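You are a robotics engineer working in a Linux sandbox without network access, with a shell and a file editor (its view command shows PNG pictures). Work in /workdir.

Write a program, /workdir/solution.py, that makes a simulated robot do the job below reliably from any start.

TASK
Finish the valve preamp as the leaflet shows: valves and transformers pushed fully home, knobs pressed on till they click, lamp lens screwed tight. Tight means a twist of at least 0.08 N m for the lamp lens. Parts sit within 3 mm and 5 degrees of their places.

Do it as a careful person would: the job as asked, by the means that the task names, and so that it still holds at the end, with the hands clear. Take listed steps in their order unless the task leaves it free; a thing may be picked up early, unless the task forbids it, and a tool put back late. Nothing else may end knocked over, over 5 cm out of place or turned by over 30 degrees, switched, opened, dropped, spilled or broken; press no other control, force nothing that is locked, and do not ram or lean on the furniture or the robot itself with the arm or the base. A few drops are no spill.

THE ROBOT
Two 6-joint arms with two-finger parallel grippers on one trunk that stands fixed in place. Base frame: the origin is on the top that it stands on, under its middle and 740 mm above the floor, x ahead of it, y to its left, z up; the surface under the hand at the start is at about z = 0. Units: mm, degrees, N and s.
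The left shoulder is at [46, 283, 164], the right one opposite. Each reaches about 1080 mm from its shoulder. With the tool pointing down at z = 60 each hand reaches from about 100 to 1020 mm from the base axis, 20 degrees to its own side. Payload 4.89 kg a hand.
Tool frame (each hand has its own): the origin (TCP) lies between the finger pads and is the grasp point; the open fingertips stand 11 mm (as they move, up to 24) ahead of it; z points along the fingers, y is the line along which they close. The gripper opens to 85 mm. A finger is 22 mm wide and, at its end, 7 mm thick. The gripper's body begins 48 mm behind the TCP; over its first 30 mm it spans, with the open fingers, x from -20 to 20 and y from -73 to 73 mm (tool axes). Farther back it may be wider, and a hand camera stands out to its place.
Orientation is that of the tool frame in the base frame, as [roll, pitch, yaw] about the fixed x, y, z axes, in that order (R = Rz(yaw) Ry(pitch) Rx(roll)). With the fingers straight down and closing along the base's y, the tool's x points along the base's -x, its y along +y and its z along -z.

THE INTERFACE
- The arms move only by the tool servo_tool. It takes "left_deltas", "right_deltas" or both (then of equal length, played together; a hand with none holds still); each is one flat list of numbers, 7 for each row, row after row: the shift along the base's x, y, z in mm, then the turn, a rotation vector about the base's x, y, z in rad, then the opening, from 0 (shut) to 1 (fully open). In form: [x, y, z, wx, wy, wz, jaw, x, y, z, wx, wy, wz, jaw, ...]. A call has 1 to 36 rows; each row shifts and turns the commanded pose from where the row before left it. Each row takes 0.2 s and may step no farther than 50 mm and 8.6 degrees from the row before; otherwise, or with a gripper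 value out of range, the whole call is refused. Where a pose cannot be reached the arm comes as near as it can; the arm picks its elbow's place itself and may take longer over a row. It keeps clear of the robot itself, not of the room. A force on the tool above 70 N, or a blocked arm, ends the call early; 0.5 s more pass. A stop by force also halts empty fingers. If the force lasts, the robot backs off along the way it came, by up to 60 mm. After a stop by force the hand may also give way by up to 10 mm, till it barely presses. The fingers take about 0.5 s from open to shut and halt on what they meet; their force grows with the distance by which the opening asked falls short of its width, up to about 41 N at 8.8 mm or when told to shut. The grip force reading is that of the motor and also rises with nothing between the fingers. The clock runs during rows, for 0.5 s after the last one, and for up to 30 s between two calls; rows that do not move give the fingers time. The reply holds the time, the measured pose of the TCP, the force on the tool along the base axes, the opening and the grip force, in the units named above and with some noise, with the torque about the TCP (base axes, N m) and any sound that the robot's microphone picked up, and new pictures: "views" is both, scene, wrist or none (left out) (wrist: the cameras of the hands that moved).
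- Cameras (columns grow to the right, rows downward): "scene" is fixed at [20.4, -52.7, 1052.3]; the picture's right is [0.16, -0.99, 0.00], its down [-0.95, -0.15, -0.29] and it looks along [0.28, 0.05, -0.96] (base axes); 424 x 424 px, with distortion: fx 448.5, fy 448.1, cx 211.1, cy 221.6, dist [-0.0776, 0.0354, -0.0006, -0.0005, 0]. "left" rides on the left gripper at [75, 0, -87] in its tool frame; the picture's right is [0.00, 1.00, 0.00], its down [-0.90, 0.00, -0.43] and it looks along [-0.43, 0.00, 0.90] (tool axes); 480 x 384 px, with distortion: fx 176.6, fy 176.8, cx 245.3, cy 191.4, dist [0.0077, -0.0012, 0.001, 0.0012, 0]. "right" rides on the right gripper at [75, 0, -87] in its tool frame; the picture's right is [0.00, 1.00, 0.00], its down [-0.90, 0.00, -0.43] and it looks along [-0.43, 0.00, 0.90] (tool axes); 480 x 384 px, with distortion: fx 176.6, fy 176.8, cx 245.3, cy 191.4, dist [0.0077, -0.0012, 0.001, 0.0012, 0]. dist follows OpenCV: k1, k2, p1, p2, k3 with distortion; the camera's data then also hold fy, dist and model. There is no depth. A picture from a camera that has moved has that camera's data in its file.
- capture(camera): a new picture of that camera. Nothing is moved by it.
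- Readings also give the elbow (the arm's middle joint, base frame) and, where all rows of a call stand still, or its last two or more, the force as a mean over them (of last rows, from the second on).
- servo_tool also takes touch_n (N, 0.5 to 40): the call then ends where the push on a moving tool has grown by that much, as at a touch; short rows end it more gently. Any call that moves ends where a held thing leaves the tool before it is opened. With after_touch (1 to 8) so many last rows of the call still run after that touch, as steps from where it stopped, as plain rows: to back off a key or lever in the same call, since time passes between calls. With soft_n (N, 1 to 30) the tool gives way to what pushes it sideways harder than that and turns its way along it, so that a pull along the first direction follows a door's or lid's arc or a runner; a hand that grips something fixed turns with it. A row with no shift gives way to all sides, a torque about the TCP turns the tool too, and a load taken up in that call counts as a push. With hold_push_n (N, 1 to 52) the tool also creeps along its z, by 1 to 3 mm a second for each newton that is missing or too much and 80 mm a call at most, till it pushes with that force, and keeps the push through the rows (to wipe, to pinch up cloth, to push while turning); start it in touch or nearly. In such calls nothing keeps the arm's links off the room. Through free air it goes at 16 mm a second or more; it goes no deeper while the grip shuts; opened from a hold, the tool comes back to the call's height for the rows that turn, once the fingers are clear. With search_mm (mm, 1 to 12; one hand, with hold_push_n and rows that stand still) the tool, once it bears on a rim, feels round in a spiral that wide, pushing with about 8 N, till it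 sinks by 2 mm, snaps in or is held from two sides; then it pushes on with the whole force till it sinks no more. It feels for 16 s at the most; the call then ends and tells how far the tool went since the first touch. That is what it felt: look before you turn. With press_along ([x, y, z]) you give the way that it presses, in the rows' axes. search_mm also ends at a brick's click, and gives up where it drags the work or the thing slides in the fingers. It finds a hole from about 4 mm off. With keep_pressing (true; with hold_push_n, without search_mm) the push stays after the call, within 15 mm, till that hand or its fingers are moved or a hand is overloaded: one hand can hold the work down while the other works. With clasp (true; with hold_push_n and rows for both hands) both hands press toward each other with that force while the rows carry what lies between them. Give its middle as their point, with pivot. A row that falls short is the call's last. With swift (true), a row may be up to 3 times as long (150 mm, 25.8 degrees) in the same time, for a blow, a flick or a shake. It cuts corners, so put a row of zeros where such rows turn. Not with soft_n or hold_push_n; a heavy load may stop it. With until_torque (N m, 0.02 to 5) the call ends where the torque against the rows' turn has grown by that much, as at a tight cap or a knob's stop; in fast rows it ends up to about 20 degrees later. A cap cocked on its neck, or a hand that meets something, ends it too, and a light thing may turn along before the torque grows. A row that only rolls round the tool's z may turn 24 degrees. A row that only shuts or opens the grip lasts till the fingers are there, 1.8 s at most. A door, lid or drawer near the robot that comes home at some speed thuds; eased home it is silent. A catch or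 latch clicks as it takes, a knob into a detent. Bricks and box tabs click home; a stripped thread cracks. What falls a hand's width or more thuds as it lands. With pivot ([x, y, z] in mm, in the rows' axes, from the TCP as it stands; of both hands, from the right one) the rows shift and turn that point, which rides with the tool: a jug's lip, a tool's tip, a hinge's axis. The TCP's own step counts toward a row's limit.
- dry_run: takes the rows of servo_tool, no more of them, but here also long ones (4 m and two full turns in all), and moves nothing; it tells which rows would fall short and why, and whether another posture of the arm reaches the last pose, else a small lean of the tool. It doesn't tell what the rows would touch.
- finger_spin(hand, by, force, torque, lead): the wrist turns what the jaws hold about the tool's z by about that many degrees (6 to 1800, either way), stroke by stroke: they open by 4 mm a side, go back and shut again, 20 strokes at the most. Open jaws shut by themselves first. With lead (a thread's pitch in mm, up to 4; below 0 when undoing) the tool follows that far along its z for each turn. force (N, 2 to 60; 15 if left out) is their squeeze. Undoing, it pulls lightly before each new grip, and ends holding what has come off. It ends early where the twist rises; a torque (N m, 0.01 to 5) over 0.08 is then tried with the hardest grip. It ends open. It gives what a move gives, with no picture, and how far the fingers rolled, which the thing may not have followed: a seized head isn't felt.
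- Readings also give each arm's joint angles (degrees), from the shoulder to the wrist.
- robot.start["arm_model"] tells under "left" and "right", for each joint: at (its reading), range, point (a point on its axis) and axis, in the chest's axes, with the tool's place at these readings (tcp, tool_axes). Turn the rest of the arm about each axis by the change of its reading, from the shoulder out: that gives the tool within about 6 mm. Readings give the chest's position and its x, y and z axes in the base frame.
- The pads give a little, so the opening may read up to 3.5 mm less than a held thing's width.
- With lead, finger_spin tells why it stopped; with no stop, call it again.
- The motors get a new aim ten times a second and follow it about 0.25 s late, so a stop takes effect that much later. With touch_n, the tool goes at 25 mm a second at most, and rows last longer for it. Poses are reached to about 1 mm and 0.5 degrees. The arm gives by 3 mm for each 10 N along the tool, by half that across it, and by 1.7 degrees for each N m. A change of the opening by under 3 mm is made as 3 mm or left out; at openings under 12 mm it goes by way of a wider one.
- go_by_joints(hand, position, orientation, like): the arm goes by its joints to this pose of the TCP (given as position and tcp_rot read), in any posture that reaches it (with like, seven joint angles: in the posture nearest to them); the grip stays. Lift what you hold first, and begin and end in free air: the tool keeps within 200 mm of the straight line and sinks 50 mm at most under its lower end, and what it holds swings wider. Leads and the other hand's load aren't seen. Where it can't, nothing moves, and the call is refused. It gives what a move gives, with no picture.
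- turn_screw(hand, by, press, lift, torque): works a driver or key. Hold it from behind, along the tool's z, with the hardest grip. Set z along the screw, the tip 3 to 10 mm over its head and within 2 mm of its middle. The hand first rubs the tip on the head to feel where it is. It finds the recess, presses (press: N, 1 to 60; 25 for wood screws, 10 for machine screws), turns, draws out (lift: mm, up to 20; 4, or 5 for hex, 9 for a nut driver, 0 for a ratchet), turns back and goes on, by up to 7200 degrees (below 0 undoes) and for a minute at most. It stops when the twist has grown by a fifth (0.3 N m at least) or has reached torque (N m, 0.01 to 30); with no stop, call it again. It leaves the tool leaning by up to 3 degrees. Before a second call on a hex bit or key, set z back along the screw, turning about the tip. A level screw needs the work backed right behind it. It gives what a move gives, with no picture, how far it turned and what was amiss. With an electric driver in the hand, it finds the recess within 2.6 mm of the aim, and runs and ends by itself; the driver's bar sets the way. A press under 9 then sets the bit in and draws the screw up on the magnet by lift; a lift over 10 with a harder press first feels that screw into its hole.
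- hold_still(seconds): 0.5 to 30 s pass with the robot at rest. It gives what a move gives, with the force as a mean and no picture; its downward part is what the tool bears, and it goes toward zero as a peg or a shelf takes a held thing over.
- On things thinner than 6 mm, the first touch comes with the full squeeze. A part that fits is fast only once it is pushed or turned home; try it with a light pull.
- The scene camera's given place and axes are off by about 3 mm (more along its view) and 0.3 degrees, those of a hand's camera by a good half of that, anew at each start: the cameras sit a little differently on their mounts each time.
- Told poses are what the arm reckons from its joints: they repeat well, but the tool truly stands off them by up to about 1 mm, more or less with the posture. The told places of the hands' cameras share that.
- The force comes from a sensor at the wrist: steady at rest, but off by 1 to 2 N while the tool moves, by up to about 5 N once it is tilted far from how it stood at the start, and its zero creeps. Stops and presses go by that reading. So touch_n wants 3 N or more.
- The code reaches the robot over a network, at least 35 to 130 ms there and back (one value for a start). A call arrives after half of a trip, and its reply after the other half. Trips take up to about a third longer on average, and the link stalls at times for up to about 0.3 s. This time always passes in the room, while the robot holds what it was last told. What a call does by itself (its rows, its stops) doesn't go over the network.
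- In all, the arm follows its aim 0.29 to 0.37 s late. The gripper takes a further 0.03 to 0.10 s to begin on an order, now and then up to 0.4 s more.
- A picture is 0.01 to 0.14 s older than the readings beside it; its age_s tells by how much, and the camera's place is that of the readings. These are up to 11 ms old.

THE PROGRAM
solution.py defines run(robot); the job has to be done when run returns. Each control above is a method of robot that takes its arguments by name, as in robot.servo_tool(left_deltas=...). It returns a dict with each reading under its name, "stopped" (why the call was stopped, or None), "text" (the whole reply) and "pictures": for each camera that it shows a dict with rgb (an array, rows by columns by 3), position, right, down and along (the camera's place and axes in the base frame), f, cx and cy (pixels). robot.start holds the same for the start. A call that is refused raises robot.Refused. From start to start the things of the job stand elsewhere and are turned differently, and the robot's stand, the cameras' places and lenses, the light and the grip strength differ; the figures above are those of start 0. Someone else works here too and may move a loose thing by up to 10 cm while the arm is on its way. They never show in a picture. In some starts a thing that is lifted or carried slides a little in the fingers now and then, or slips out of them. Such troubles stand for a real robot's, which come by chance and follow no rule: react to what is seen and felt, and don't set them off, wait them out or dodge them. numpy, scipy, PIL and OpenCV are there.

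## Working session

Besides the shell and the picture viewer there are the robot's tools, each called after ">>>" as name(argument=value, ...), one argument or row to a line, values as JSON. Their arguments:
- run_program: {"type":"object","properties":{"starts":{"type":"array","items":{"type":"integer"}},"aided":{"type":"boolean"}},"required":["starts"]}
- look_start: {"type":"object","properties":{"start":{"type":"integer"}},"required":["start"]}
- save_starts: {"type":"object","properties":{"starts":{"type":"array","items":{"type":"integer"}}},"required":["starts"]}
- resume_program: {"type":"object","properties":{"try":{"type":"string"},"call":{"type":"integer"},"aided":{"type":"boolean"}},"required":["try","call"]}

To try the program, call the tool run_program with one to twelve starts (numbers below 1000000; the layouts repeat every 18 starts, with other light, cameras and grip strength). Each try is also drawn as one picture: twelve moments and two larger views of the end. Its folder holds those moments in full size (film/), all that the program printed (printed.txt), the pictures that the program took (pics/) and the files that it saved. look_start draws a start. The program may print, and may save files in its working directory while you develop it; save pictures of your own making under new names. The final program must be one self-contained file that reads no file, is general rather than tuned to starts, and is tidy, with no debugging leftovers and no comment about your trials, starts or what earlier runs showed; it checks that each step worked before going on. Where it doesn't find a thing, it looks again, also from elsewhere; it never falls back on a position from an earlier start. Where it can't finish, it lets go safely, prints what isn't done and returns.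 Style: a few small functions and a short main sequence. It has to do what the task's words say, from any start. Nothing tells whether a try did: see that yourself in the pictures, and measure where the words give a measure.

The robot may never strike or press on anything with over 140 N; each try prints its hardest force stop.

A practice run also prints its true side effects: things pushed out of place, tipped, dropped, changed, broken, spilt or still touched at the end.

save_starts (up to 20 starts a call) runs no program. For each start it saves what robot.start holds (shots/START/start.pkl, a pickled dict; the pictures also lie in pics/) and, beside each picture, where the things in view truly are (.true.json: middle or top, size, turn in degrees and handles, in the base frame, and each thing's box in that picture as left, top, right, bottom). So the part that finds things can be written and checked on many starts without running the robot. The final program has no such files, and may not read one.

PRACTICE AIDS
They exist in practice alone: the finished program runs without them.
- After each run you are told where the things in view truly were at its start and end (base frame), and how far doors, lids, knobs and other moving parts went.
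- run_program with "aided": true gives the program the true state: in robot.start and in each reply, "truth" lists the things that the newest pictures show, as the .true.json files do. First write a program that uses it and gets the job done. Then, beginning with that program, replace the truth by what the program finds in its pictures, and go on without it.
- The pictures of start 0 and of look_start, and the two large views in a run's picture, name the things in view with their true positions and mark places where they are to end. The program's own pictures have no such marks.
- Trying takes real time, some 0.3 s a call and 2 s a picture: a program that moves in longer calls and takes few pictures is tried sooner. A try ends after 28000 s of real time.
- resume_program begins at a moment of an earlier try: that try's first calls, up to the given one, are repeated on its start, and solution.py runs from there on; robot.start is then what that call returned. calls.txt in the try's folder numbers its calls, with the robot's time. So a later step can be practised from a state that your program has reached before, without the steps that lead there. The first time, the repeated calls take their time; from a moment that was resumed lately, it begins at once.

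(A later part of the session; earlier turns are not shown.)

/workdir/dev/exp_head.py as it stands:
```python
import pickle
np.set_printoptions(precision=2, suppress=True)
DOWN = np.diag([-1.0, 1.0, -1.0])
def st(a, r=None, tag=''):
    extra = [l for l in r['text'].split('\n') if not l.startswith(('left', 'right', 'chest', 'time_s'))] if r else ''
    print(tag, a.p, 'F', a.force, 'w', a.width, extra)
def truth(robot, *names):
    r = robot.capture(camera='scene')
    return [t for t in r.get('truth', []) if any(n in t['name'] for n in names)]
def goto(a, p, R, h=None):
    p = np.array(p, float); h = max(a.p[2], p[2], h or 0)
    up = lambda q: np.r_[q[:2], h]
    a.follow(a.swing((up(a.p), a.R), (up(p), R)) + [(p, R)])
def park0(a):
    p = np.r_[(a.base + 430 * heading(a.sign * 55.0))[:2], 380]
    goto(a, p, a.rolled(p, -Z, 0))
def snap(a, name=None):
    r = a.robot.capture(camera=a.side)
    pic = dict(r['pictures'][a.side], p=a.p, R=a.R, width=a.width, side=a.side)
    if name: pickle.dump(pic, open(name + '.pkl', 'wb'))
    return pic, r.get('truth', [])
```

```bash
cd /workdir && ls -la . src dev data | head -120 && cat build.sh && wc -l src/*.py && cat src/00_head.py src/10_arm.py
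```

```text
.:
total 108
drwxr-xr-x  9 agent agent  4096 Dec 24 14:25 .
drwxr-xr-x 22 root  root   4096 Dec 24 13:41 ..
-rwxr-xr-x  1 agent agent   345 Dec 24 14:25 build.sh
drwxr-xr-x  2 agent agent  4096 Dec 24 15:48 data
drwxr-xr-x  2 agent agent  4096 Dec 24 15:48 dev
drwxr-xr-x  2 agent agent  4096 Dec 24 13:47 pics
drwxr-xr-x 51 agent agent  4096 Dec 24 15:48 runs
drwxr-xr-x 20 agent agent  4096 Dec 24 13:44 shots
-rw-r--r--  1 agent agent 58684 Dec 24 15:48 solution.py
drwxr-xr-x  2 agent agent  4096 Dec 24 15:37 src
drwxr-xr-x  3 agent agent  4096 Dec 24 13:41 start0
-rw-r--r--  1 agent agent   863 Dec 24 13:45 truths.py

data:
total 626292
drwxr-xr-x 2 agent agent     4096 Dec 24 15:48 .
drwxr-xr-x 9 agent agent     4096 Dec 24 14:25 ..
-rw-r--r-- 1 agent agent      598 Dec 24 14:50 cal0.pkl
-rw-r--r-- 1 agent agent      598 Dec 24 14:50 cal1.pkl
-rw-r--r-- 1 agent agent      598 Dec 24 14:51 cal10.pkl
-rw-r--r-- 1 agent agent      598 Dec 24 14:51 cal12.pkl
-rw-r--r-- 1 agent agent      598 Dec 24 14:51 cal13.pkl
-rw-r--r-- 1 agent agent      598 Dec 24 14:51 cal15.pkl
-rw-r--r-- 1 agent agent      598 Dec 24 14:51 cal16.pkl
-rw-r--r-- 1 agent agent      598 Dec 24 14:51 cal17.pkl
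-rw-r--r-- 1 agent agent      598 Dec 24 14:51 cal3.pkl
-rw-r--r-- 1 agent agent      598 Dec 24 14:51 cal4.pkl
-rw-r--r-- 1 agent agent      598 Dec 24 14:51 cal6.pkl
-rw-r--r-- 1 agent agent      598 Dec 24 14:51 cal7.pkl
-rw-r--r-- 1 agent agent      598 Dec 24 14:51 cal8.pkl
-rw-r--r-- 1 agent agent      598 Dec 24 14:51 cal9.pkl
-rw-r--r-- 1 agent agent     2004 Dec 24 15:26 det0.pkl
-rw-r--r-- 1 agent agent     2004 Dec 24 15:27 det1.pkl
-rw-r--r-- 1 agent agent     2004 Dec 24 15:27 det10.pkl
-rw-r--r-- 1 agent agent     2004 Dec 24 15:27 det12.pkl
-rw-r--r-- 1 agent agent     2004 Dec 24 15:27 det13.pkl
-rw-r--r-- 1 agent agent     2004 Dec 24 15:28 det15.pkl
-rw-r--r-- 1 agent agent     2004 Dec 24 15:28 det16.pkl
-rw-r--r-- 1 agent agent     2004 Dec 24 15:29 det17.pkl
-rw-r--r-- 1 agent agent     2004 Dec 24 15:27 det3.pkl
-rw-r--r-- 1 agent agent     2004 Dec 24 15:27 det4.pkl
-rw-r--r-- 1 agent agent     2004 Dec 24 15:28 det6.pkl
-rw-r--r-- 1 agent agent     2004 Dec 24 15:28 det7.pkl
-rw-r--r-- 1 agent agent     2004 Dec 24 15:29 det8.pkl
-rw-r--r-- 1 agent agent     2004 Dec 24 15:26 det9.pkl
-rw-r--r-- 1 agent agent    50770 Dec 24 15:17 deta.pkl
-rw-r--r-- 1 agent agent    12733 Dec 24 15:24 detb.pkl
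-rw-r--r-- 1 agent agent    35646 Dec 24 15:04 poses.pkl
-rw-r--r-- 1 agent agent 37649541 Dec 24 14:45 set0.pkl
-rw-r--r-- 1 agent agent 35988723 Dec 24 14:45 set1.pkl
-rw-r--r-- 1 agent agent 38203147 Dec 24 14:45 set10.pkl
-rw-r--r-- 1 agent agent 35988751 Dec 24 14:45 set12.pkl
-rw-r--r-- 1 agent agent 37095899 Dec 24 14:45 set13.pkl
-rw-r--r-- 1 agent agent 38203295 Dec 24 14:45 set15.pkl
-rw-r--r-- 1 agent agent 38203146 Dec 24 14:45 set16.pkl
-rw-r--r-- 1 agent agent 35988899 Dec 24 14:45 set17.pkl
-rw-r--r-- 1 agent agent 37096384 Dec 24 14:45 set3.pkl
-rw-r--r-- 1 agent agent 38203156 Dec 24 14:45 set4.pkl
-rw-r--r-- 1 agent agent 35988678 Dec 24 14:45 set6.pkl
-rw-r--r-- 1 agent agent 38203156 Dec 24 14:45 set7.pkl
-rw-r--r-- 1 agent agent 38203940 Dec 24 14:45 set8.pkl
-rw-r--r-- 1 agent agent 35988705 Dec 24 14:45 set9.pkl
-rw-r--r-- 1 agent agent    16556 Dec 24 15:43 state0.pkl.gz
-rw-r--r-- 1 agent agent    20732 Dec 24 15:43 state1.pkl.gz
-rw-r--r-- 1 agent agent    16405 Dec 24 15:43 state10.pkl.gz
-rw-r--r-- 1 agent agent    19324 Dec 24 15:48 state11.pkl.gz
-rw-r--r-- 1 agent agent    17946 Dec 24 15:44 state12.pkl.gz
-rw-r--r-- 1 agent agent    17962 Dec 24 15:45 state13.pkl.gz
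-rw-r--r-- 1 agent agent    15996 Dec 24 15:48 state14.pkl.gz
-rw-r--r-- 1 agent agent    17077 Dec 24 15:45 state15.pkl.gz
-rw-r--r-- 1 agent agent    16644 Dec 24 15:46 state16.pkl.gz
-rw-r--r-- 1 agent agent    18113 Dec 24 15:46 state17.pkl.gz
-rw-r--r-- 1 agent agent    17982 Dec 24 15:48 state2.pkl.gz
-rw-r--r-- 1 agent agent    17074 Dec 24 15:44 state3.pkl.gz
-rw-r--r-- 1 agent agent    16397 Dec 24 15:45 state4.pkl.gz
-rw-r--r-- 1 agent agent    17407 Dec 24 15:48 state5.pkl.gz
-rw-r--r-- 1 agent agent    18699 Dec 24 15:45 state6.pkl.gz
-rw-r--r-- 1 agent agent    16468 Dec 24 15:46 state7.pkl.gz
-rw-r--r-- 1 agent agent    16735 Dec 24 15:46 state8.pkl.gz
-rw-r--r-- 1 agent agent    18142 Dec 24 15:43 state9.pkl.gz
-rw-r--r-- 1 agent agent  6647637 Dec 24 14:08 survey0.pkl
-rw-r--r-- 1 agent agent  6647936 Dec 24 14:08 survey1.pkl
-rw-r--r-- 1 agent agent  6647784 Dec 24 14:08 survey10.pkl
-rw-r--r-- 1 agent agent  6647637 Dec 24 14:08 survey11.pkl
-rw-r--r-- 1 agent agent  6647955 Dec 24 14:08 survey12.pkl
-rw-r--r-- 1 agent agent  6647637 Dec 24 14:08 survey13.pkl
-rw-r--r-- 1 agent agent  6647637 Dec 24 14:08 survey14.pkl
-rw-r--r-- 1 agent agent  6647942 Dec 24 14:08 survey15.pkl
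-rw-r--r-- 1 agent agent  6647942 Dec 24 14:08 survey16.pkl
-rw-r--r-- 1 agent agent  6647955 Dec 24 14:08 survey17.pkl
-rw-r--r-- 1 agent agent  6647936 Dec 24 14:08 survey2.pkl
-rw-r--r-- 1 agent agent  6647637 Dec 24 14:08 survey3.pkl
-rw-r--r-- 1 agent agent  6647637 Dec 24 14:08 survey4.pkl
-rw-r--r-- 1 agent agent  6647936 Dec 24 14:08 survey5.pkl
-rw-r--r-- 1 agent agent  6647778 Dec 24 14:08 survey6.pkl
-rw-r--r-- 1 agent agent  6647637 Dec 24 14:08 survey7.pkl
-rw-r--r-- 1 agent agent  6647942 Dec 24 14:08 survey8.pkl
-rw-r--r-- 1 agent agent  6647955 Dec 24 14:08 survey9.pkl

dev:
total 164
drwxr-xr-x 2 agent agent  4096 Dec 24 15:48 .
drwxr-xr-x 9 agent agent  4096 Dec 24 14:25 ..
-rw-r--r-- 1 agent agent  3164 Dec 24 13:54 ba.py
-rw-r--r-- 1 agent agent   415 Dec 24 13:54 ba0.pkl
-rw-r--r-- 1 agent agent  2689 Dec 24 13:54 base.py
-rw-r--r-- 1 agent agent  1793 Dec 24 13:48 cam.py
-rw-r--r-- 1 agent agent   247 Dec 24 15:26 det.sh
-rw-r--r-- 1 agent agent  1303 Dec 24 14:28 e1.py
-rw-r--r-- 1 agent agent  2261 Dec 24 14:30 e2.py
-rw-r--r-- 1 agent agent   918 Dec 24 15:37 e3.py
-rw-r--r-- 1 agent agent   871 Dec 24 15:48 e4.py
-rw-r--r-- 1 agent agent   970 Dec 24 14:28 exp_head.py
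-rw-r--r-- 1 agent agent   342 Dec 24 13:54 he0.pkl
-rw-r--r-- 1 agent agent 56843 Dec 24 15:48 lib.py
-rw-r--r-- 1 agent agent   851 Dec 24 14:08 mosaic.py
-rw-r--r-- 1 agent agent   988 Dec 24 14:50 off.py
#!/bin/sh
# usage: build.sh [experiment.py]  (with an experiment, the main module is left out unless KEEP=1)
if [ -n "$1" ]; then
  if [ -n "$KEEP" ]; then cat src/*.py dev/exp_head.py "$1" > solution.py; else cat $(ls src/*.py | grep -v main) dev/exp_head.py "$1" > solution.py; fi
else cat src/*.py > solution.py; fi
cat src/*.py > dev/lib.py
   44 src/00_head.py
  164 src/10_arm.py
  122 src/20_view.py
   89 src/30_chassis.py
  220 src/40_shapes.py
  162 src/50_bench.py
  205 src/60_plans.py
  166 src/70_world.py
 1172 total
"""Finish the valve preamp: plug in the valves and transformers, press on the knobs, screw in the lens.

The wrist cameras are calibrated on the chassis's sockets and then survey the bench. Each part is
found by fitting its shape to the pictures, picked up where the fingers have room, passed to the
other hand if it has to be set upright, and pushed home by feel. Units: mm, degrees, N.
"""
import itertools
from dataclasses import dataclass, replace
from functools import cache, lru_cache

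import cv2
import numpy as np
from scipy.optimize import least_squares
from scipy.spatial.transform import Rotation

X, Y, Z = np.eye(3)


class Setback(Exception):
    """A step did not work out; the caller may look again and retry."""


def unit(v):
    return v / np.linalg.norm(v, axis=-1, keepdims=True)


def turn(axis, degrees):
    return Rotation.from_rotvec(np.radians(degrees) * unit(axis)).as_matrix()


def heading(degrees):
    return np.stack([np.cos(np.radians(degrees)), np.sin(np.radians(degrees)), 0 * degrees], -1)


def angle(a, b):
    return np.degrees(np.arccos(np.clip(unit(a) @ unit(b), -1, 1)))


def frame(z, y):
    """Tool axes with the fingers pointing along z and closing as nearly as possible along y."""
    x = unit(np.cross(y, z))
    return np.stack([x, np.cross(z, x), z], -1)


# ---------------------------------------------------------------- the arms

FULL_OPENING = 85.0
TOOL_LENGTH, WRIST_LINK, SIDE_OFFSET, UPPER_ARM, FOREARM = 242.0, 100.0, 134.0, 425.0, 392.0
CAMERA_MOUNT, CAMERA_SIGHT = np.array([75.0, 0.0, -87.0]), np.array([-0.43, 0.0, 0.903])


def tip_reach(opening):
    """How far the fingertips stand ahead of the TCP at this opening."""
    return np.sqrt(57.5 ** 2 - (opening / 2 - 5.7) ** 2) - 33


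def hand_pieces(opening):
    """The gripper as stacks of rectangles (z, x from, x to, y from, y to) in the tool frame."""
    pad, tip = opening / 2, tip_reach(opening)
    finger = np.array([(tip, -11, 11, pad, pad + 7), (tip - 5.5, -11, 11, pad, pad + 7.5),
                       (tip - 7, -11, 11, pad, pad + 13.5), (tip - 35, -11, 11, pad, pad + 14),
                       (tip - 42, -14, 14, pad, pad + 21), (tip - 49, -16, 16, pad, pad + 31),
                       (-70, -20, 20, 0, max(66, pad + 27)), (-95, -20, 20, 0, 68)])
    body = np.array([(-48, -20, 20, -22, 22), (-78, -32, 32, -40, 40), (-190, -42, 42, -42, 42)])
    camera = np.array([(-68, 30, 105, -28, 28), (-130, 30, 105, -28, 28)])
    return finger, finger * (1, 1, 1, -1, -1), body, camera


def corners(piece):
    return piece[:, [[1, 3, 0], [2, 3, 0], [2, 4, 0], [1, 4, 0]]].astype(float)


def along_line(points, spacing):
    """The polyline through the points (first axis), cut into steps no longer than the spacing."""
    steps = [np.linspace(a, b, int(np.linalg.norm(b - a, axis=-1).max() / spacing) + 1, endpoint=False)
             for a, b in zip(points, points[1:])]
    return np.concatenate(steps + [points[-1:]])


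@cache
def hand_points(opening):
    """Points on the gripper's surface, densest near the fingertips."""
    rings = [ring for piece in hand_pieces(opening) for ring in along_line(corners(piece), 6)]
    rings = [ring for k, ring in enumerate(rings) if ring[0, 2] > -45 or k % 3 == 0]
    return np.concatenate([along_line(ring[[0, 1, 2, 3, 0]], 5 if ring[0, 2] > -45 else 14) for ring in rings])


class Arm:
    """One arm: its readings, its kinematics and its plain moves."""

    def __init__(self, robot, side):
        self.robot, self.side, self.sign = robot, side, 1 if side == "left" else -1
        self.base = np.add(robot.start["chest position"], robot.start["arm_model"][side]["point"][0])
        self.offset = np.zeros(3)        # from this arm's reckoning to the common frame
        self.hand_eye = np.zeros(6)      # how its camera sits on the mount
        self.table_colour = None         # how the table looks to that camera
        self.held = None                 # the part in its fingers, in the tool frame
        self.note(robot.start)
        self.opening = min(self.width, FULL_OPENING)

    def note(self, reply):
        self.p = np.array(reply[self.side + "_position"]) + self.offset
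        self.R = Rotation.from_euler("xyz", reply[self.side + "_tcp_rot"], degrees=True).as_matrix()
        self.force = np.array(reply[self.side + "_contact_force"])
        self.width = reply[self.side + "_width"]
        return reply

    def shift_reckoning(self, by):
        self.offset, self.p = self.offset + by, self.p + by

    def wrist_axes(self, p, z):
        """The normal of the arm's plane and the axis of its fifth joint, for a tool at p along z."""
        v = p - TOOL_LENGTH * z - self.base
        lean = np.arcsin(np.minimum(1, SIDE_OFFSET / np.hypot(v[..., 0], v[..., 1])))
        normal = heading(np.degrees(np.arctan2(v[..., 1], v[..., 0]) + self.sign * lean) + 90)
        return normal, unit(np.cross(z, normal))

    def rolled(self, p, z, roll):
        """Tool axes at p along z with the last joint at this angle."""
        return turn(z, roll) @ frame(z, np.cross(self.wrist_axes(p, z)[1], z))

    def roll(self, p, R):
        x = self.rolled(p, R[:, 2], 0)[:, 0] @ R
        return np.degrees(np.arctan2(-x[1], x[0]))

    def links(self, p, R):
        """Points along the wrist and forearm at this pose, or None if it is out of reach."""
        normal, fifth = self.wrist_axes(p, R[:, 2])
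        wrist = p - TOOL_LENGTH * R[:, 2]
        outer = wrist - WRIST_LINK * fifth
        inner = outer + self.sign * SIDE_OFFSET * normal
        span = np.linalg.norm(inner - self.base)
        if not 150 < span < UPPER_ARM + FOREARM - 8 or abs(self.roll(p, R)) > 168 \
                or np.hypot(*(wrist - self.base)[:2]) < SIDE_OFFSET + 30:
            return None
        lift = np.degrees(np.arccos((UPPER_ARM ** 2 + span ** 2 - FOREARM ** 2) / (2 * UPPER_ARM * span)))
        elbow = self.base + UPPER_ARM * turn(normal, -lift) @ unit(inner - self.base)
        return along_line(np.array([wrist, outer, inner, elbow]), 40)

    def swing(self, start, end):
        """Poses from start to end that go round the arm's base and keep the last joint in its range."""
        def polar(p, R):
            azimuth = np.degrees(np.arctan2(*(p - self.base)[1::-1]))
            return np.r_[azimuth, np.hypot(*(p - self.base)[:2]), p[2], turn(Z, -azimuth) @ R[:, 2], self.roll(p, R)]

        a, b = polar(*start), polar(*end)
        steps = max(np.linalg.norm(end[0] - start[0]) / 36, (abs(b[-1] - a[-1]) + angle(a[3:6], b[3:6])) / 8, abs(b[0] - a[0]) / 7)
        poses = []
        for azimuth, radius, height, *z, roll in np.linspace(a, b, int(steps) + 2):
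            p = np.r_[(self.base + radius * heading(azimuth))[:2], height]
            poses.append((p, self.rolled(p, turn(Z, azimuth) @ unit(np.array(z)), roll)))
        return poses

    def rows(self, poses, step, step_turn):
        """Rows for servo_tool that lead through the poses in steps of at most this size."""
        poses = [(self.p, self.R)] + list(poses)
        legs = [np.r_[q - p, Rotation.from_matrix(S @ R.T).as_rotvec()] for (p, R), (q, S) in zip(poses, poses[1:])]
        counts = [int(max(np.linalg.norm(leg[:3]) / step, np.degrees(np.linalg.norm(leg[3:])) / step_turn)) + 1
                  for leg in legs]
        return [np.r_[leg / n, self.opening / FULL_OPENING] for leg, n in zip(legs, counts) for _ in range(n)]

    def still(self, count):
        return [np.r_[np.zeros(6), self.opening / FULL_OPENING]] * count

    def deltas(self, rows):
        return {self.side + "_deltas": np.ravel(rows).tolist()}

    def servo(self, rows, **options):
        reply = self.note(self.robot.servo_tool(**self.deltas(rows), **options))
        if self.held and self.width < self.held.kind.radius:
            name, self.held = self.held.kind.name, None
            raise Setback(f"the {name} slipped out of the {self.side} hand")
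        return reply

    def can_follow(self, poses):
        rows = self.rows(poses[::-1][::len(poses) // 25 + 1][::-1], 1000, 90)
        return "every row is in reach" in self.robot.dry_run(**self.deltas(rows))["text"]

    def follow(self, poses, step=45):
        """Move through free air and check that the last pose was reached."""
        rows = self.rows(poses, step, 8.2) + self.still(1)
        for first in range(0, len(rows), 36):
            reply = self.servo(rows[first:first + 36])
            if reply["stopped"]:
                raise Setback(f"the {self.side} arm was stopped: {reply['stopped']}")
        if np.linalg.norm(self.p - poses[-1][0]) > 8:
            raise Setback(f"the {self.side} arm fell short")

    def shift(self, by, step=20):
        self.follow([(self.p + by, self.R)], step)

    def settle(self, p, R):
        """Close in on a nearby pose."""
        for _ in range(3):
            if np.linalg.norm(self.p - p) > 0.3 or Rotation.from_matrix(R @ self.R.T).magnitude() > 0.006:
                self.servo(self.rows([(p, R)], 15, 5) + self.still(2))

    def feel(self, p, R, force, step=4):
        """Move slowly to a pose; tell whether something was touched on the way."""
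        rows = self.rows([(p, R)], max(step, np.linalg.norm(p - self.p) / 33), 3)
        return bool(self.servo(rows + self.still(1), touch_n=force)["stopped"])

    def grip(self, opening):
        self.opening = float(np.clip(opening, 0, FULL_OPENING))
        self.servo(self.still(1))
        return self.servo(self.still(2))
```

```bash
cd /workdir && cat src/20_view.py src/30_chassis.py src/40_shapes.py
```

```text
# ---------------------------------------------------------------- pictures

CHROMA = np.array([[1, 1, 1], [3, -3, 0], [0, 3, -3]], np.float32).T / 3     # log RGB to brightness and two hues
MATERIALS = {     # brightness, red over green, green over blue, all relative to the table; then their spreads
    "table": (0.00, 0.00, 0.00, 0.15, 0.02, 0.04),
    "rack": (0.01, 0.05, -0.01, 0.20, 0.05, 0.08),
    "paper": (0.01, -0.10, -0.17, 0.47, 0.07, 0.04),
    "cream": (0.26, -0.05, -0.06, 0.21, 0.03, 0.04),
    "ribs": (-0.15, -0.03, 0.03, 0.22, 0.03, 0.05),
    "pins": (-0.19, -0.07, -0.09, 0.38, 0.04, 0.09),
    "glass": (-0.33, -0.08, -0.08, 0.23, 0.05, 0.07),
    "black": (-0.62, -0.15, -0.08, 0.34, 0.07, 0.11),
    "bakelite": (-0.54, -0.06, -0.03, 0.40, 0.05, 0.11),
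    "steel": (-0.07, -0.06, -0.11, 0.40, 0.13, 0.15),
    "brown": (-0.31, 0.21, 0.11, 0.25, 0.08, 0.11),
    "red": (-0.33, 0.54, -0.04, 0.32, 0.20, 0.10),
    "blue": (-0.28, -0.38, -0.59, 0.26, 0.12, 0.11),
    "orange": (-0.17, 0.30, 0.42, 0.18, 0.06, 0.22),
    "yellow": (0.08, 0.07, 0.42, 0.20, 0.05, 0.15),
}
MATERIAL_INDEX = {name: k for k, name in enumerate(MATERIALS)}


def blur(image, sigma):
    return cv2.GaussianBlur(image, (0, 0), sigma)


class View:
    """One picture of a wrist camera, without lens distortion, with the hand's own fingers masked."""

    def __init__(self, arm, picture):
        self.arm = arm
        self.lens = np.array([[picture["f"], 0, picture["cx"]], [0, picture["fy"], picture["cy"]], [0, 0, 1]])
        rgb = cv2.undistort(picture["rgb"], self.lens, np.array(picture["dist"], float))
        self.log = blur(np.log(rgb.astype(np.float32) + 10), 0.7)
        self.told = np.array(picture["position"]), np.array([picture[k] for k in ("right", "down", "along")])
        self.place(arm.hand_eye)
        self.clear = np.pad(np.ones(np.subtract(rgb.shape[:2], 8), np.float32), 4)
        self.hide_hand(arm)

    def place(self, hand_eye):
        position, axes = self.told
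        self.origin = position + self.arm.offset + hand_eye[:3] @ axes
        self.axes = Rotation.from_rotvec(np.radians(hand_eye[3:])).as_matrix() @ axes

    def hide(self, points):
        """Leave out the part of the picture that these points span."""
        points = points[(points - self.origin) @ self.axes[2] > 5]
        if len(points) > 2:
            outline = cv2.convexHull(self.project(points).round().astype(np.int32))
            cv2.fillConvexPoly(self.clear, outline, 0)
            cv2.polylines(self.clear, [outline], True, 0, 5)

    def hide_hand(self, arm):
        for piece in hand_pieces(arm.width)[:3]:
            rings = corners(piece) @ arm.R.T + arm.p
            for pair in zip(rings, rings[1:]):
                self.hide(np.concatenate(pair))

    def project(self, points):
        q = (points - self.origin).astype(np.float32) @ (self.lens @ self.axes).T.astype(np.float32)
        return q[..., :2] / np.maximum(q[..., 2:], 1e-3)

    def sample(self, image, points):
        """The image's values at a two-dimensional array of points in space."""
        return cv2.remap(image, self.project(points), None, cv2.INTER_LINEAR)

    def steepness(self, points):
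        return (self.origin[2] - points[..., 2]) / np.linalg.norm(self.origin - points, axis=-1)

    def sort_colours(self):
        """Work out, for each pixel and material, how surely it shows that and not the bench."""
        colour = self.log @ CHROMA - self.arm.table_colour
        wood = self.clear * (np.hypot(colour[..., 1] - 0.04, colour[..., 2]) < 0.08) * (colour[..., 0] > -1.0) + 1e-3
        scale = 4000 / self.origin[2]
        colour[..., 0] -= blur(wood * colour[..., 0], scale) / blur(wood, scale)
        table = np.array(list(MATERIALS.values()), np.float32)
        distance = (((colour[:, :, None] - table[:, :3]) / table[:, 3:]) ** 2).sum(-1)
        density = (1 + distance / 6) ** -4.5 / table[:, 3:].prod(1)
        weights = np.where(np.arange(len(table)) < 2, 1, 0.1).astype(np.float32)      # table and rack are the commonest
        rivals = (density @ weights)[..., None] - density * weights + 6
        self.colour = colour
        self.shows = (density / (density + rivals)).astype(np.float16)


def table_colour(views):
    """The commonest colour in the pictures, which is that of the table."""
    colours = np.concatenate([view.log[::4, ::4][view.clear[::4, ::4] > 0] for view in views]) @ CHROMA
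    mode = np.median(colours, 0)
    for radius in (0.1, 0.06, 0.04, 0.04):
        mode = np.median(colours[np.hypot(*(colours - mode)[:, 1:].T / [[1], [2]]) < radius], 0)
    return mode


def grid(centre, half, step, axes=np.eye(3)):
    """A level grid of points round the centre; rows go along the first axis."""
    a, b = np.meshgrid(*[np.arange(-h, h + step / 2, step) for h in half], indexing="ij")
    return centre + a[..., None] * axes[:, 0] + b[..., None] * axes[:, 1]


def fine_detail(views, points, step):
    """What the views show at these points, seen from above, without the slow changes of light."""
    total, weights = 0, 1e-3
    for view in views:
        clear = view.sample(view.clear, points)
        bright = view.sample(view.log, points).mean(-1)
        detail = bright - blur(bright * clear, 12 / step) / (blur(clear, 12 / step) + 1e-3)
        weight = clear * view.steepness(points) ** 8
        total, weights = total + weight * np.clip(detail, -0.6, 0.6), weights + weight
    return (total / weights).astype(np.float32)


def best_match(image, template):
    """The score of the best match and its shift from the middle, in fractions of a cell."""
    dither = 0.03 * (np.indices(image.shape).sum(0) % 2).astype(np.float32)      # so that nothing blank can match
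    scores = cv2.matchTemplate(image + dither, template, cv2.TM_CCOEFF_NORMED)
    peak = np.array(np.unravel_index(scores[1:-1, 1:-1].argmax(), np.subtract(scores.shape, 2))) + 1
    near = scores[peak[0] - 1:peak[0] + 2, peak[1] - 1:peak[1] + 2]
    between = [(c - a) / (2 * (2 * b - a - c) + 1e-9) for a, b, c in (near[:, 1], near[1])]
    return near[1, 1], peak + np.clip(between, -1, 1) - (np.array(scores.shape) - 1) / 2


# ---------------------------------------------------------------- the chassis

SOCKET_TOP, DECK_TOP = 52.0, 50.0
SOCKETS = {"RECTIFIER": (55, 30), "DRIVER": (55, -37), "OUTPUT": (55, -104),
           "MIC IN": (-8, 104), "GAIN A": (-8, 35), "GAIN B": (-8, -35), "LINE OUT": (-8, -104)}
POSTS = {"first shaft": (-60, 104), "second shaft": (-60, 35), "third shaft": (-60, -35), "POWER": (-60, -104)}
SOCKET_POINTS = np.array([(x, y, SOCKET_TOP) for x, y in SOCKETS.values()])
DECK_HALF = (88, 144)


@dataclass(eq=False)
class Placed:
    """Where a thing that stands on the table is."""
    position: np.ndarray
    yaw: float

    @property
    def axes(self):
        return turn(Z, self.yaw)

    def at(self, points):
        return self.position + np.asarray(points, float) @ self.axes.T


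def socket_pattern(offsets):
    """A socket's look at these offsets from its middle: a bright disc with nine holes."""
    radius = np.linalg.norm(offsets[..., :2], axis=-1)
    pins = np.linalg.norm(offsets[..., None, :] - 8.7 * heading(45.0 * np.arange(8)), axis=-1).min(-1)
    return ((radius > 3.6) & (radius < 16) & (pins > 1.9)).astype(np.float32)


def match_deck(views, guess, pattern, step, span, turns):
    """The place near the guess at which the deck looks most like the pattern (one cell a millimetre)."""
    half = np.hypot(*DECK_HALF) + span
    half = step * (half // step)
    seen = fine_detail(views, grid(guess.at(DECK_TOP * Z), (half, half), step, guess.axes), step)
    pattern = np.ascontiguousarray(blur(pattern, 0.5 * step)[::step, ::step])
    middle = (len(seen) - 1) / 2
    found = []
    for by in turns:
        upright = cv2.warpAffine(seen, cv2.getRotationMatrix2D((middle, middle), -by, 1), seen.shape)
        score, shift = best_match(upright, pattern)
        found.append((score, Placed(guess.at(turn(Z, by) @ np.r_[shift * step, 0]), guess.yaw + by)))
    return max(found, key=lambda match: match[0])


def find_deck(views, guess, pattern, span):
    """Search widely for the deck, then closely; give the score of the match and the chassis's place."""
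    for step, span, turns in ((4, span, np.arange(-180, 180, 4)), (2, 12, np.arange(-4, 4.1, 1)),
                              (1, 4, np.arange(-1, 1.01, 0.125))):
        score, guess = match_deck(views, guess, pattern, step, span, turns)
    return score, guess


def bare_deck():
    points = grid(SOCKET_TOP * Z, DECK_HALF, 1)
    pattern = blur(sum(socket_pattern(points - socket) for socket in SOCKET_POINTS), 1.5)
    return pattern - blur(pattern, 12)


def calibrate(views, chassis):
    """From one camera's views of the sockets: how it sits on its mount, and where it sees the chassis."""
    step = 0.5
    template = blur(socket_pattern(grid(0, (12, 12), step)), 1.6)
    sightings = []
    for view, (k, socket) in itertools.product(views, enumerate(chassis.at(SOCKET_POINTS))):
        patch = grid(socket, (20, 20), step, chassis.axes)
        if view.sample(view.clear, patch).min() > 0:
            score, shift = best_match(np.exp(view.sample(view.log, patch).mean(-1)), template)
            if score > 0.7:
                sightings.append((view, k, view.project(socket + chassis.axes @ np.r_[shift * step, 0])))
    if len(sightings) < 10:
        raise Setback("too few sockets were seen")

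    def errors(x):
        for view in views:
            view.place(x[:6])
        sockets = Placed(chassis.position + x[6:9], chassis.yaw + x[9]).at(SOCKET_POINTS)
        misses = [view.project(sockets[k]) - pixel for view, k, pixel in sightings]
        return np.r_[np.ravel(misses), x[:6] * (0.1, 0.1, 0.1, 1, 1, 1), 0.5 * x[8]]

    fit = least_squares(errors, np.zeros(10), slopes(errors), loss="soft_l1", f_scale=0.5)
    return fit.x[:6], Placed(chassis.position + fit.x[6:9], chassis.yaw + fit.x[9])


def slopes(function, step=0.05):
    return lambda x: np.transpose([(function(x + d) - function(x - d)) / (2 * step) for d in step * np.eye(len(x))])


# ---------------------------------------------------------------- shapes and how they are found

@dataclass
class Shape:
    """Points on a thing's surface, with their normals, areas, materials and, on edges, the edges' directions."""
    points: np.ndarray
    normals: np.ndarray
    areas: np.ndarray
    materials: np.ndarray
    edges: np.ndarray
    curved: np.ndarray

    @staticmethod
    def of(samples):
        return Shape(*[np.array(column) for column in zip(*samples)])


def lathe(profile, spacing):
    """The shape that a profile of (height, radius, material up to there) makes round its axis."""
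    samples = []
    middle = profile[-1][0] / 2
    steps = np.diff([point[:2] for point in profile], axis=0)
    sharp = [True] + [angle(a, b) > 35 or p[2] != q[2] for a, b, p, q in zip(steps, steps[1:], profile[1:], profile[2:])] + [True]
    for k, (rise, flare) in enumerate(steps):
        length, material = np.hypot(rise, flare), profile[k + 1][2]
        count = int(length / spacing) + 1
        rings = [((n + 0.5) / count, False) for n in range(count)]
        rings += [(end, True) for end in (0, 1) if sharp[k + end] and material != "pins" and spacing < 5]
        for t, is_edge in rings:
            height, radius = profile[k][0] + t * rise, profile[k][1] + t * flare
            around = int(2 * np.pi * radius / spacing) + 1
            for out in heading((np.arange(around) + t * count / 2) * 360 / around) if radius > 1 else ():
                samples.append((radius * out + (height - middle) * Z, (rise * out - flare * Z) / length,
                                0 if is_edge else length / count * 2 * np.pi * radius / around, MATERIAL_INDEX[material],
                                np.cross(Z, out) * is_edge, not is_edge and rise > 0 and material != "pins"))
    return Shape.of(samples)


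def panels(faces, lines, spacing):
    """The shape made of flat faces (corner, two sides, material) with edges along the given lines."""
    samples = []
    for corner, first, second, material in faces:
        normal = np.cross(first, second)
        shares = [(np.arange(n) + 0.5) / n for n in (int(np.linalg.norm(side) / spacing) + 1 for side in (first, second))]
        area = np.linalg.norm(normal) / len(shares[0]) / len(shares[1])
        samples += [(corner + a * first + b * second, unit(normal), area, MATERIAL_INDEX[material], 0 * Z, False)
                    for a, b in itertools.product(*shares)]
    for line in lines:
        line = along_line(np.array(line, float), spacing / 2)
        samples += [((p + q) / 2, Z, 0, 0, unit(q - p), False) for p, q in zip(line, line[1:])]
    return Shape.of(samples)


def colour_match(shape, positions, axes, views):
    """For each pose, how well every material of the shape shows where it should (0 to 1)."""
    on = shape.areas > 0
    materials = shape.materials[on]
    members = (materials[:, None] == np.unique(materials)) * shape.areas[on, None]
    points = (positions[:, None] + shape.points[on] @ axes.transpose(0, 2, 1)).astype(np.float32)
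    agreed, seen = np.zeros((2, len(positions), members.shape[1]))
    for view in views:
        steepness = view.steepness(positions) if len(views) > 6 else np.ones(len(positions))
        near = np.flatnonzero(steepness > 0.75)
        u, v = np.clip(view.project(points[near]) + 0.5, 0, np.subtract(view.clear.shape[::-1], 1)).astype(int).T
        toward = np.einsum("pi,pij->pj", unit(view.origin - positions[near]), axes[near])
        weights = np.maximum(toward @ shape.normals[on].T, 0) * view.clear[v.T, u.T] * steepness[near, None] ** 6
        agreed[near] += weights * view.shows[v.T, u.T, materials] @ members
        seen[near] += weights @ members
    shares = np.sqrt(seen) + 1e-9
    return np.exp((shares * np.log(0.03 + agreed / (seen + 0.02 * members.sum(0)))).sum(1) / shares.sum(1))


def outline(shape, position, axes, view):
    """Pairs of points, in the shape's frame, just either side of the edges that this view shows."""
    sight = (view.origin - position) @ axes - shape.points
    facing = (unit(sight) * shape.normals).sum(1)
    rim = shape.curved & (np.abs(facing) < 0.11)
    shown = rim | (shape.edges.any(1) & (facing > 0.1))
    across = np.where(rim[:, None], shape.normals, np.cross(shape.edges, sight))[shown]
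    across = unit(across) * 1.2 * np.linalg.norm(sight[shown], axis=1, keepdims=True) / view.lens[0, 0]
    pairs = np.stack([shape.points[shown] + across, shape.points[shown] - across])
    return pairs[:, view.sample(view.clear, position + pairs @ axes.T).min(0) > 0.99] if shown.any() else pairs


def edge_match(outlines, positions, axes, views):
    """For each pose, how strongly the pictures change across its edges (0 to 1)."""
    strengths = [np.zeros((len(positions), 20))]
    for pairs, view in zip(outlines, views):
        if pairs.size:
            outer, inner = (view.sample(view.log, positions[:, None] + side @ axes.transpose(0, 2, 1)) for side in pairs)
            change = np.linalg.norm((outer - inner) @ CHROMA * (1, 2, 1.5), axis=-1)
            strengths.append(change / (change + 0.3))
    return np.concatenate(strengths, 1).mean(1)


def nearest(views, point, count=5):
    """The views that show this point best."""
    def merit(view):
        return view.sample(view.clear, point[None, None])[0, 0] * view.steepness(point) ** 2 / np.linalg.norm(view.origin - point)
    return sorted((view for view in views if merit(view) > 0), key=merit, reverse=True)[:count]


def refine(shape, position, axes, views, spread, rounds=12):
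    """Fit a pose to the views; the spread holds the likely errors along and about the pose's own axes."""
    random = np.random.default_rng(0)
    root = np.diag(np.array(spread, float))
    for k in range(rounds):
        steps = random.standard_normal((120, 6)) @ root
        steps[0] = 0
        positions = position + steps[:, :3] @ axes.T
        turned = axes @ Rotation.from_rotvec(np.radians(steps[:, 3:])).as_matrix()
        colours = colour_match(shape, positions, turned, views)
        edges = edge_match([outline(shape, position, axes, view) for view in views], positions, turned, views)
        best = np.argsort(-(edges + colours * (0.5 if k < rounds / 2 else 0.2)))[:15]
        mean = steps[best].mean(0)
        position, axes = position + axes @ mean[:3], axes @ Rotation.from_rotvec(np.radians(mean[3:])).as_matrix()
        root = np.linalg.qr(np.vstack([0.45 * root, 0.22 * (steps[best] - mean), 0.4 * mean]), "r")
    return position, axes, colours[best[0]], edges[best[0]]


def search(shape, positions, axes, views, count, apart):
    """The few poses, well apart from each other, at which the shape's colours match best."""
    scores = np.concatenate([colour_match(shape, positions[k:k + 4000], axes[k:k + 4000], views)
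                             for k in range(0, len(positions), 4000)] + [np.zeros(0)])
    found = []
    while len(found) < count and scores.max(initial=0) > 0.12:
        k = scores.argmax()
        found.append((positions[k], axes[k]))
        scores[(np.linalg.norm(positions - positions[k], axis=1) < apart) & ((axes * axes[k]).sum((1, 2)) > 1.6)] = 0
    return found


@dataclass(eq=False)
class Kind:
    """A kind of part. All heights are measured from its foot."""
    name: str
    profile: list
    hold: float          # how far down the fingertips reach when they take it from above
    sides: tuple         # where it may be taken from the side, best first
    home: float = 38     # the height of its foot over the table when it is home
    pins: float = 14

    def __post_init__(self):
        heights, radii = np.array([point[:2] for point in self.profile], float).T
        self.length, self.radius = heights[-1], radii.max()
        self.rough, self.fine = lathe(self.profile, min(9, self.length / 4)), lathe(self.profile, min(3, self.length / 10))
        self.section = along_line(np.c_[heights, radii], 0.7)
        self.skin = np.concatenate([radius * heading(np.arange(0, 360, 2.0)) + (height - self.length / 2) * Z
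                                    for height, radius in self.section])

    def width(self, low, high):
        return 2 * self.section[(self.section[:, 0] >= low) & (self.section[:, 0] <= high), 1].max()


def plug(base, base_top):
    return [(0, 0, None), (0, 4, "pins"), (3, 9.5, "pins"), (14, 9.5, "pins"), (14, 15.8, base), (base_top, 15.8, base)]


def glass(*points):
    return [(height, radius, "glass") for height, radius in points]


def transformer(colour, length):
    return plug("black", 19.5) + [(19.5, 17, colour), (31.5, 17, colour), (36.5, 17.3, "steel"), (length - 1, 17, colour), (length, 0, colour)]


TALL = Kind("tall glass valve", plug("brown", 32) + glass((32, 14.6), (54, 19.2), (62, 20.6), (68, 21.2), (74, 20.4), (92, 14.4),
                                                          (103, 13.2), (108, 11), (111, 6), (112, 0)), 56, (24, 20, 66, 60, 72))
SHORT = Kind("short glass valve", plug("cream", 32) + glass((32, 14.4), (66, 14.4), (75, 12.9), (79.5, 10.7), (83, 6), (84, 0)),
             44, (25, 20, 30, 46, 52, 58, 64, 16))
METAL = Kind("metal valve", plug("bakelite", 32) + [(32, 14.7, "steel"), (36.5, 14.7, "steel"), (36.5, 12.7, "steel"),
                                                    (65, 12.7, "black"), (66, 0, "black")], 40, (25, 20, 30, 16, 50, 56, 62))
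RED = Kind("red transformer", transformer("red", 58), 32, (32, 26, 38, 21, 44, 50, 55))
BLUE = Kind("blue transformer", transformer("blue", 68), 38, (34, 28, 40, 22, 46, 52, 58, 64))
KNOB = Kind("knob", [(0, 0, None), (0, 13.3, "cream"), (1.5, 13.3, "cream"), (3.5, 10.8, "cream"), (19.5, 10.4, "ribs"),
                     (20, 0, "cream")], 5.5, (12,), home=54.5, pins=0)
LENS = Kind("lamp lens", [(0, 0, None), (0, 10.6, "steel"), (11, 10.6, "steel"), (12, 9.4, "steel"), (15, 8.6, "orange"),
                          (17.7, 6.3, "orange"), (19.4, 3.4, "orange"), (20, 0, "orange")], 3.5, (8,), home=55, pins=0)
KIT = {BLUE: 1, RED: 1, TALL: 1, SHORT: 2, METAL: 2, LENS: 1, KNOB: 3}      # the most distinctive first


@dataclass(eq=False)
class Part:
    """A part, the pose of its middle, and how well its colours and edges were seen there."""
    kind: Kind
    position: np.ndarray
    axes: np.ndarray
    colour: float = 0.0
    edge: float = 0.0

    @property
    def score(self):
        return self.edge * self.colour ** 0.4

    @property
    def seen(self):
        return self.colour > 0.17 and self.edge > 0.27

    @property
    def axis(self):
        return self.axes[:, 2]

    @property
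    def standing(self):
        return abs(self.axis[2]) > 0.9

    @property
    def skin(self):
        return self.position + self.kind.skin @ self.axes.T

    def at(self, height):
        return self.position + (height - self.kind.length / 2) * self.axis

    def moved(self, p, R=np.eye(3)):
        return replace(self, position=p + R @ self.position, axes=R @ self.axes)

    def relative(self, p, R):
        return self.moved(-p @ R, R.T)
```

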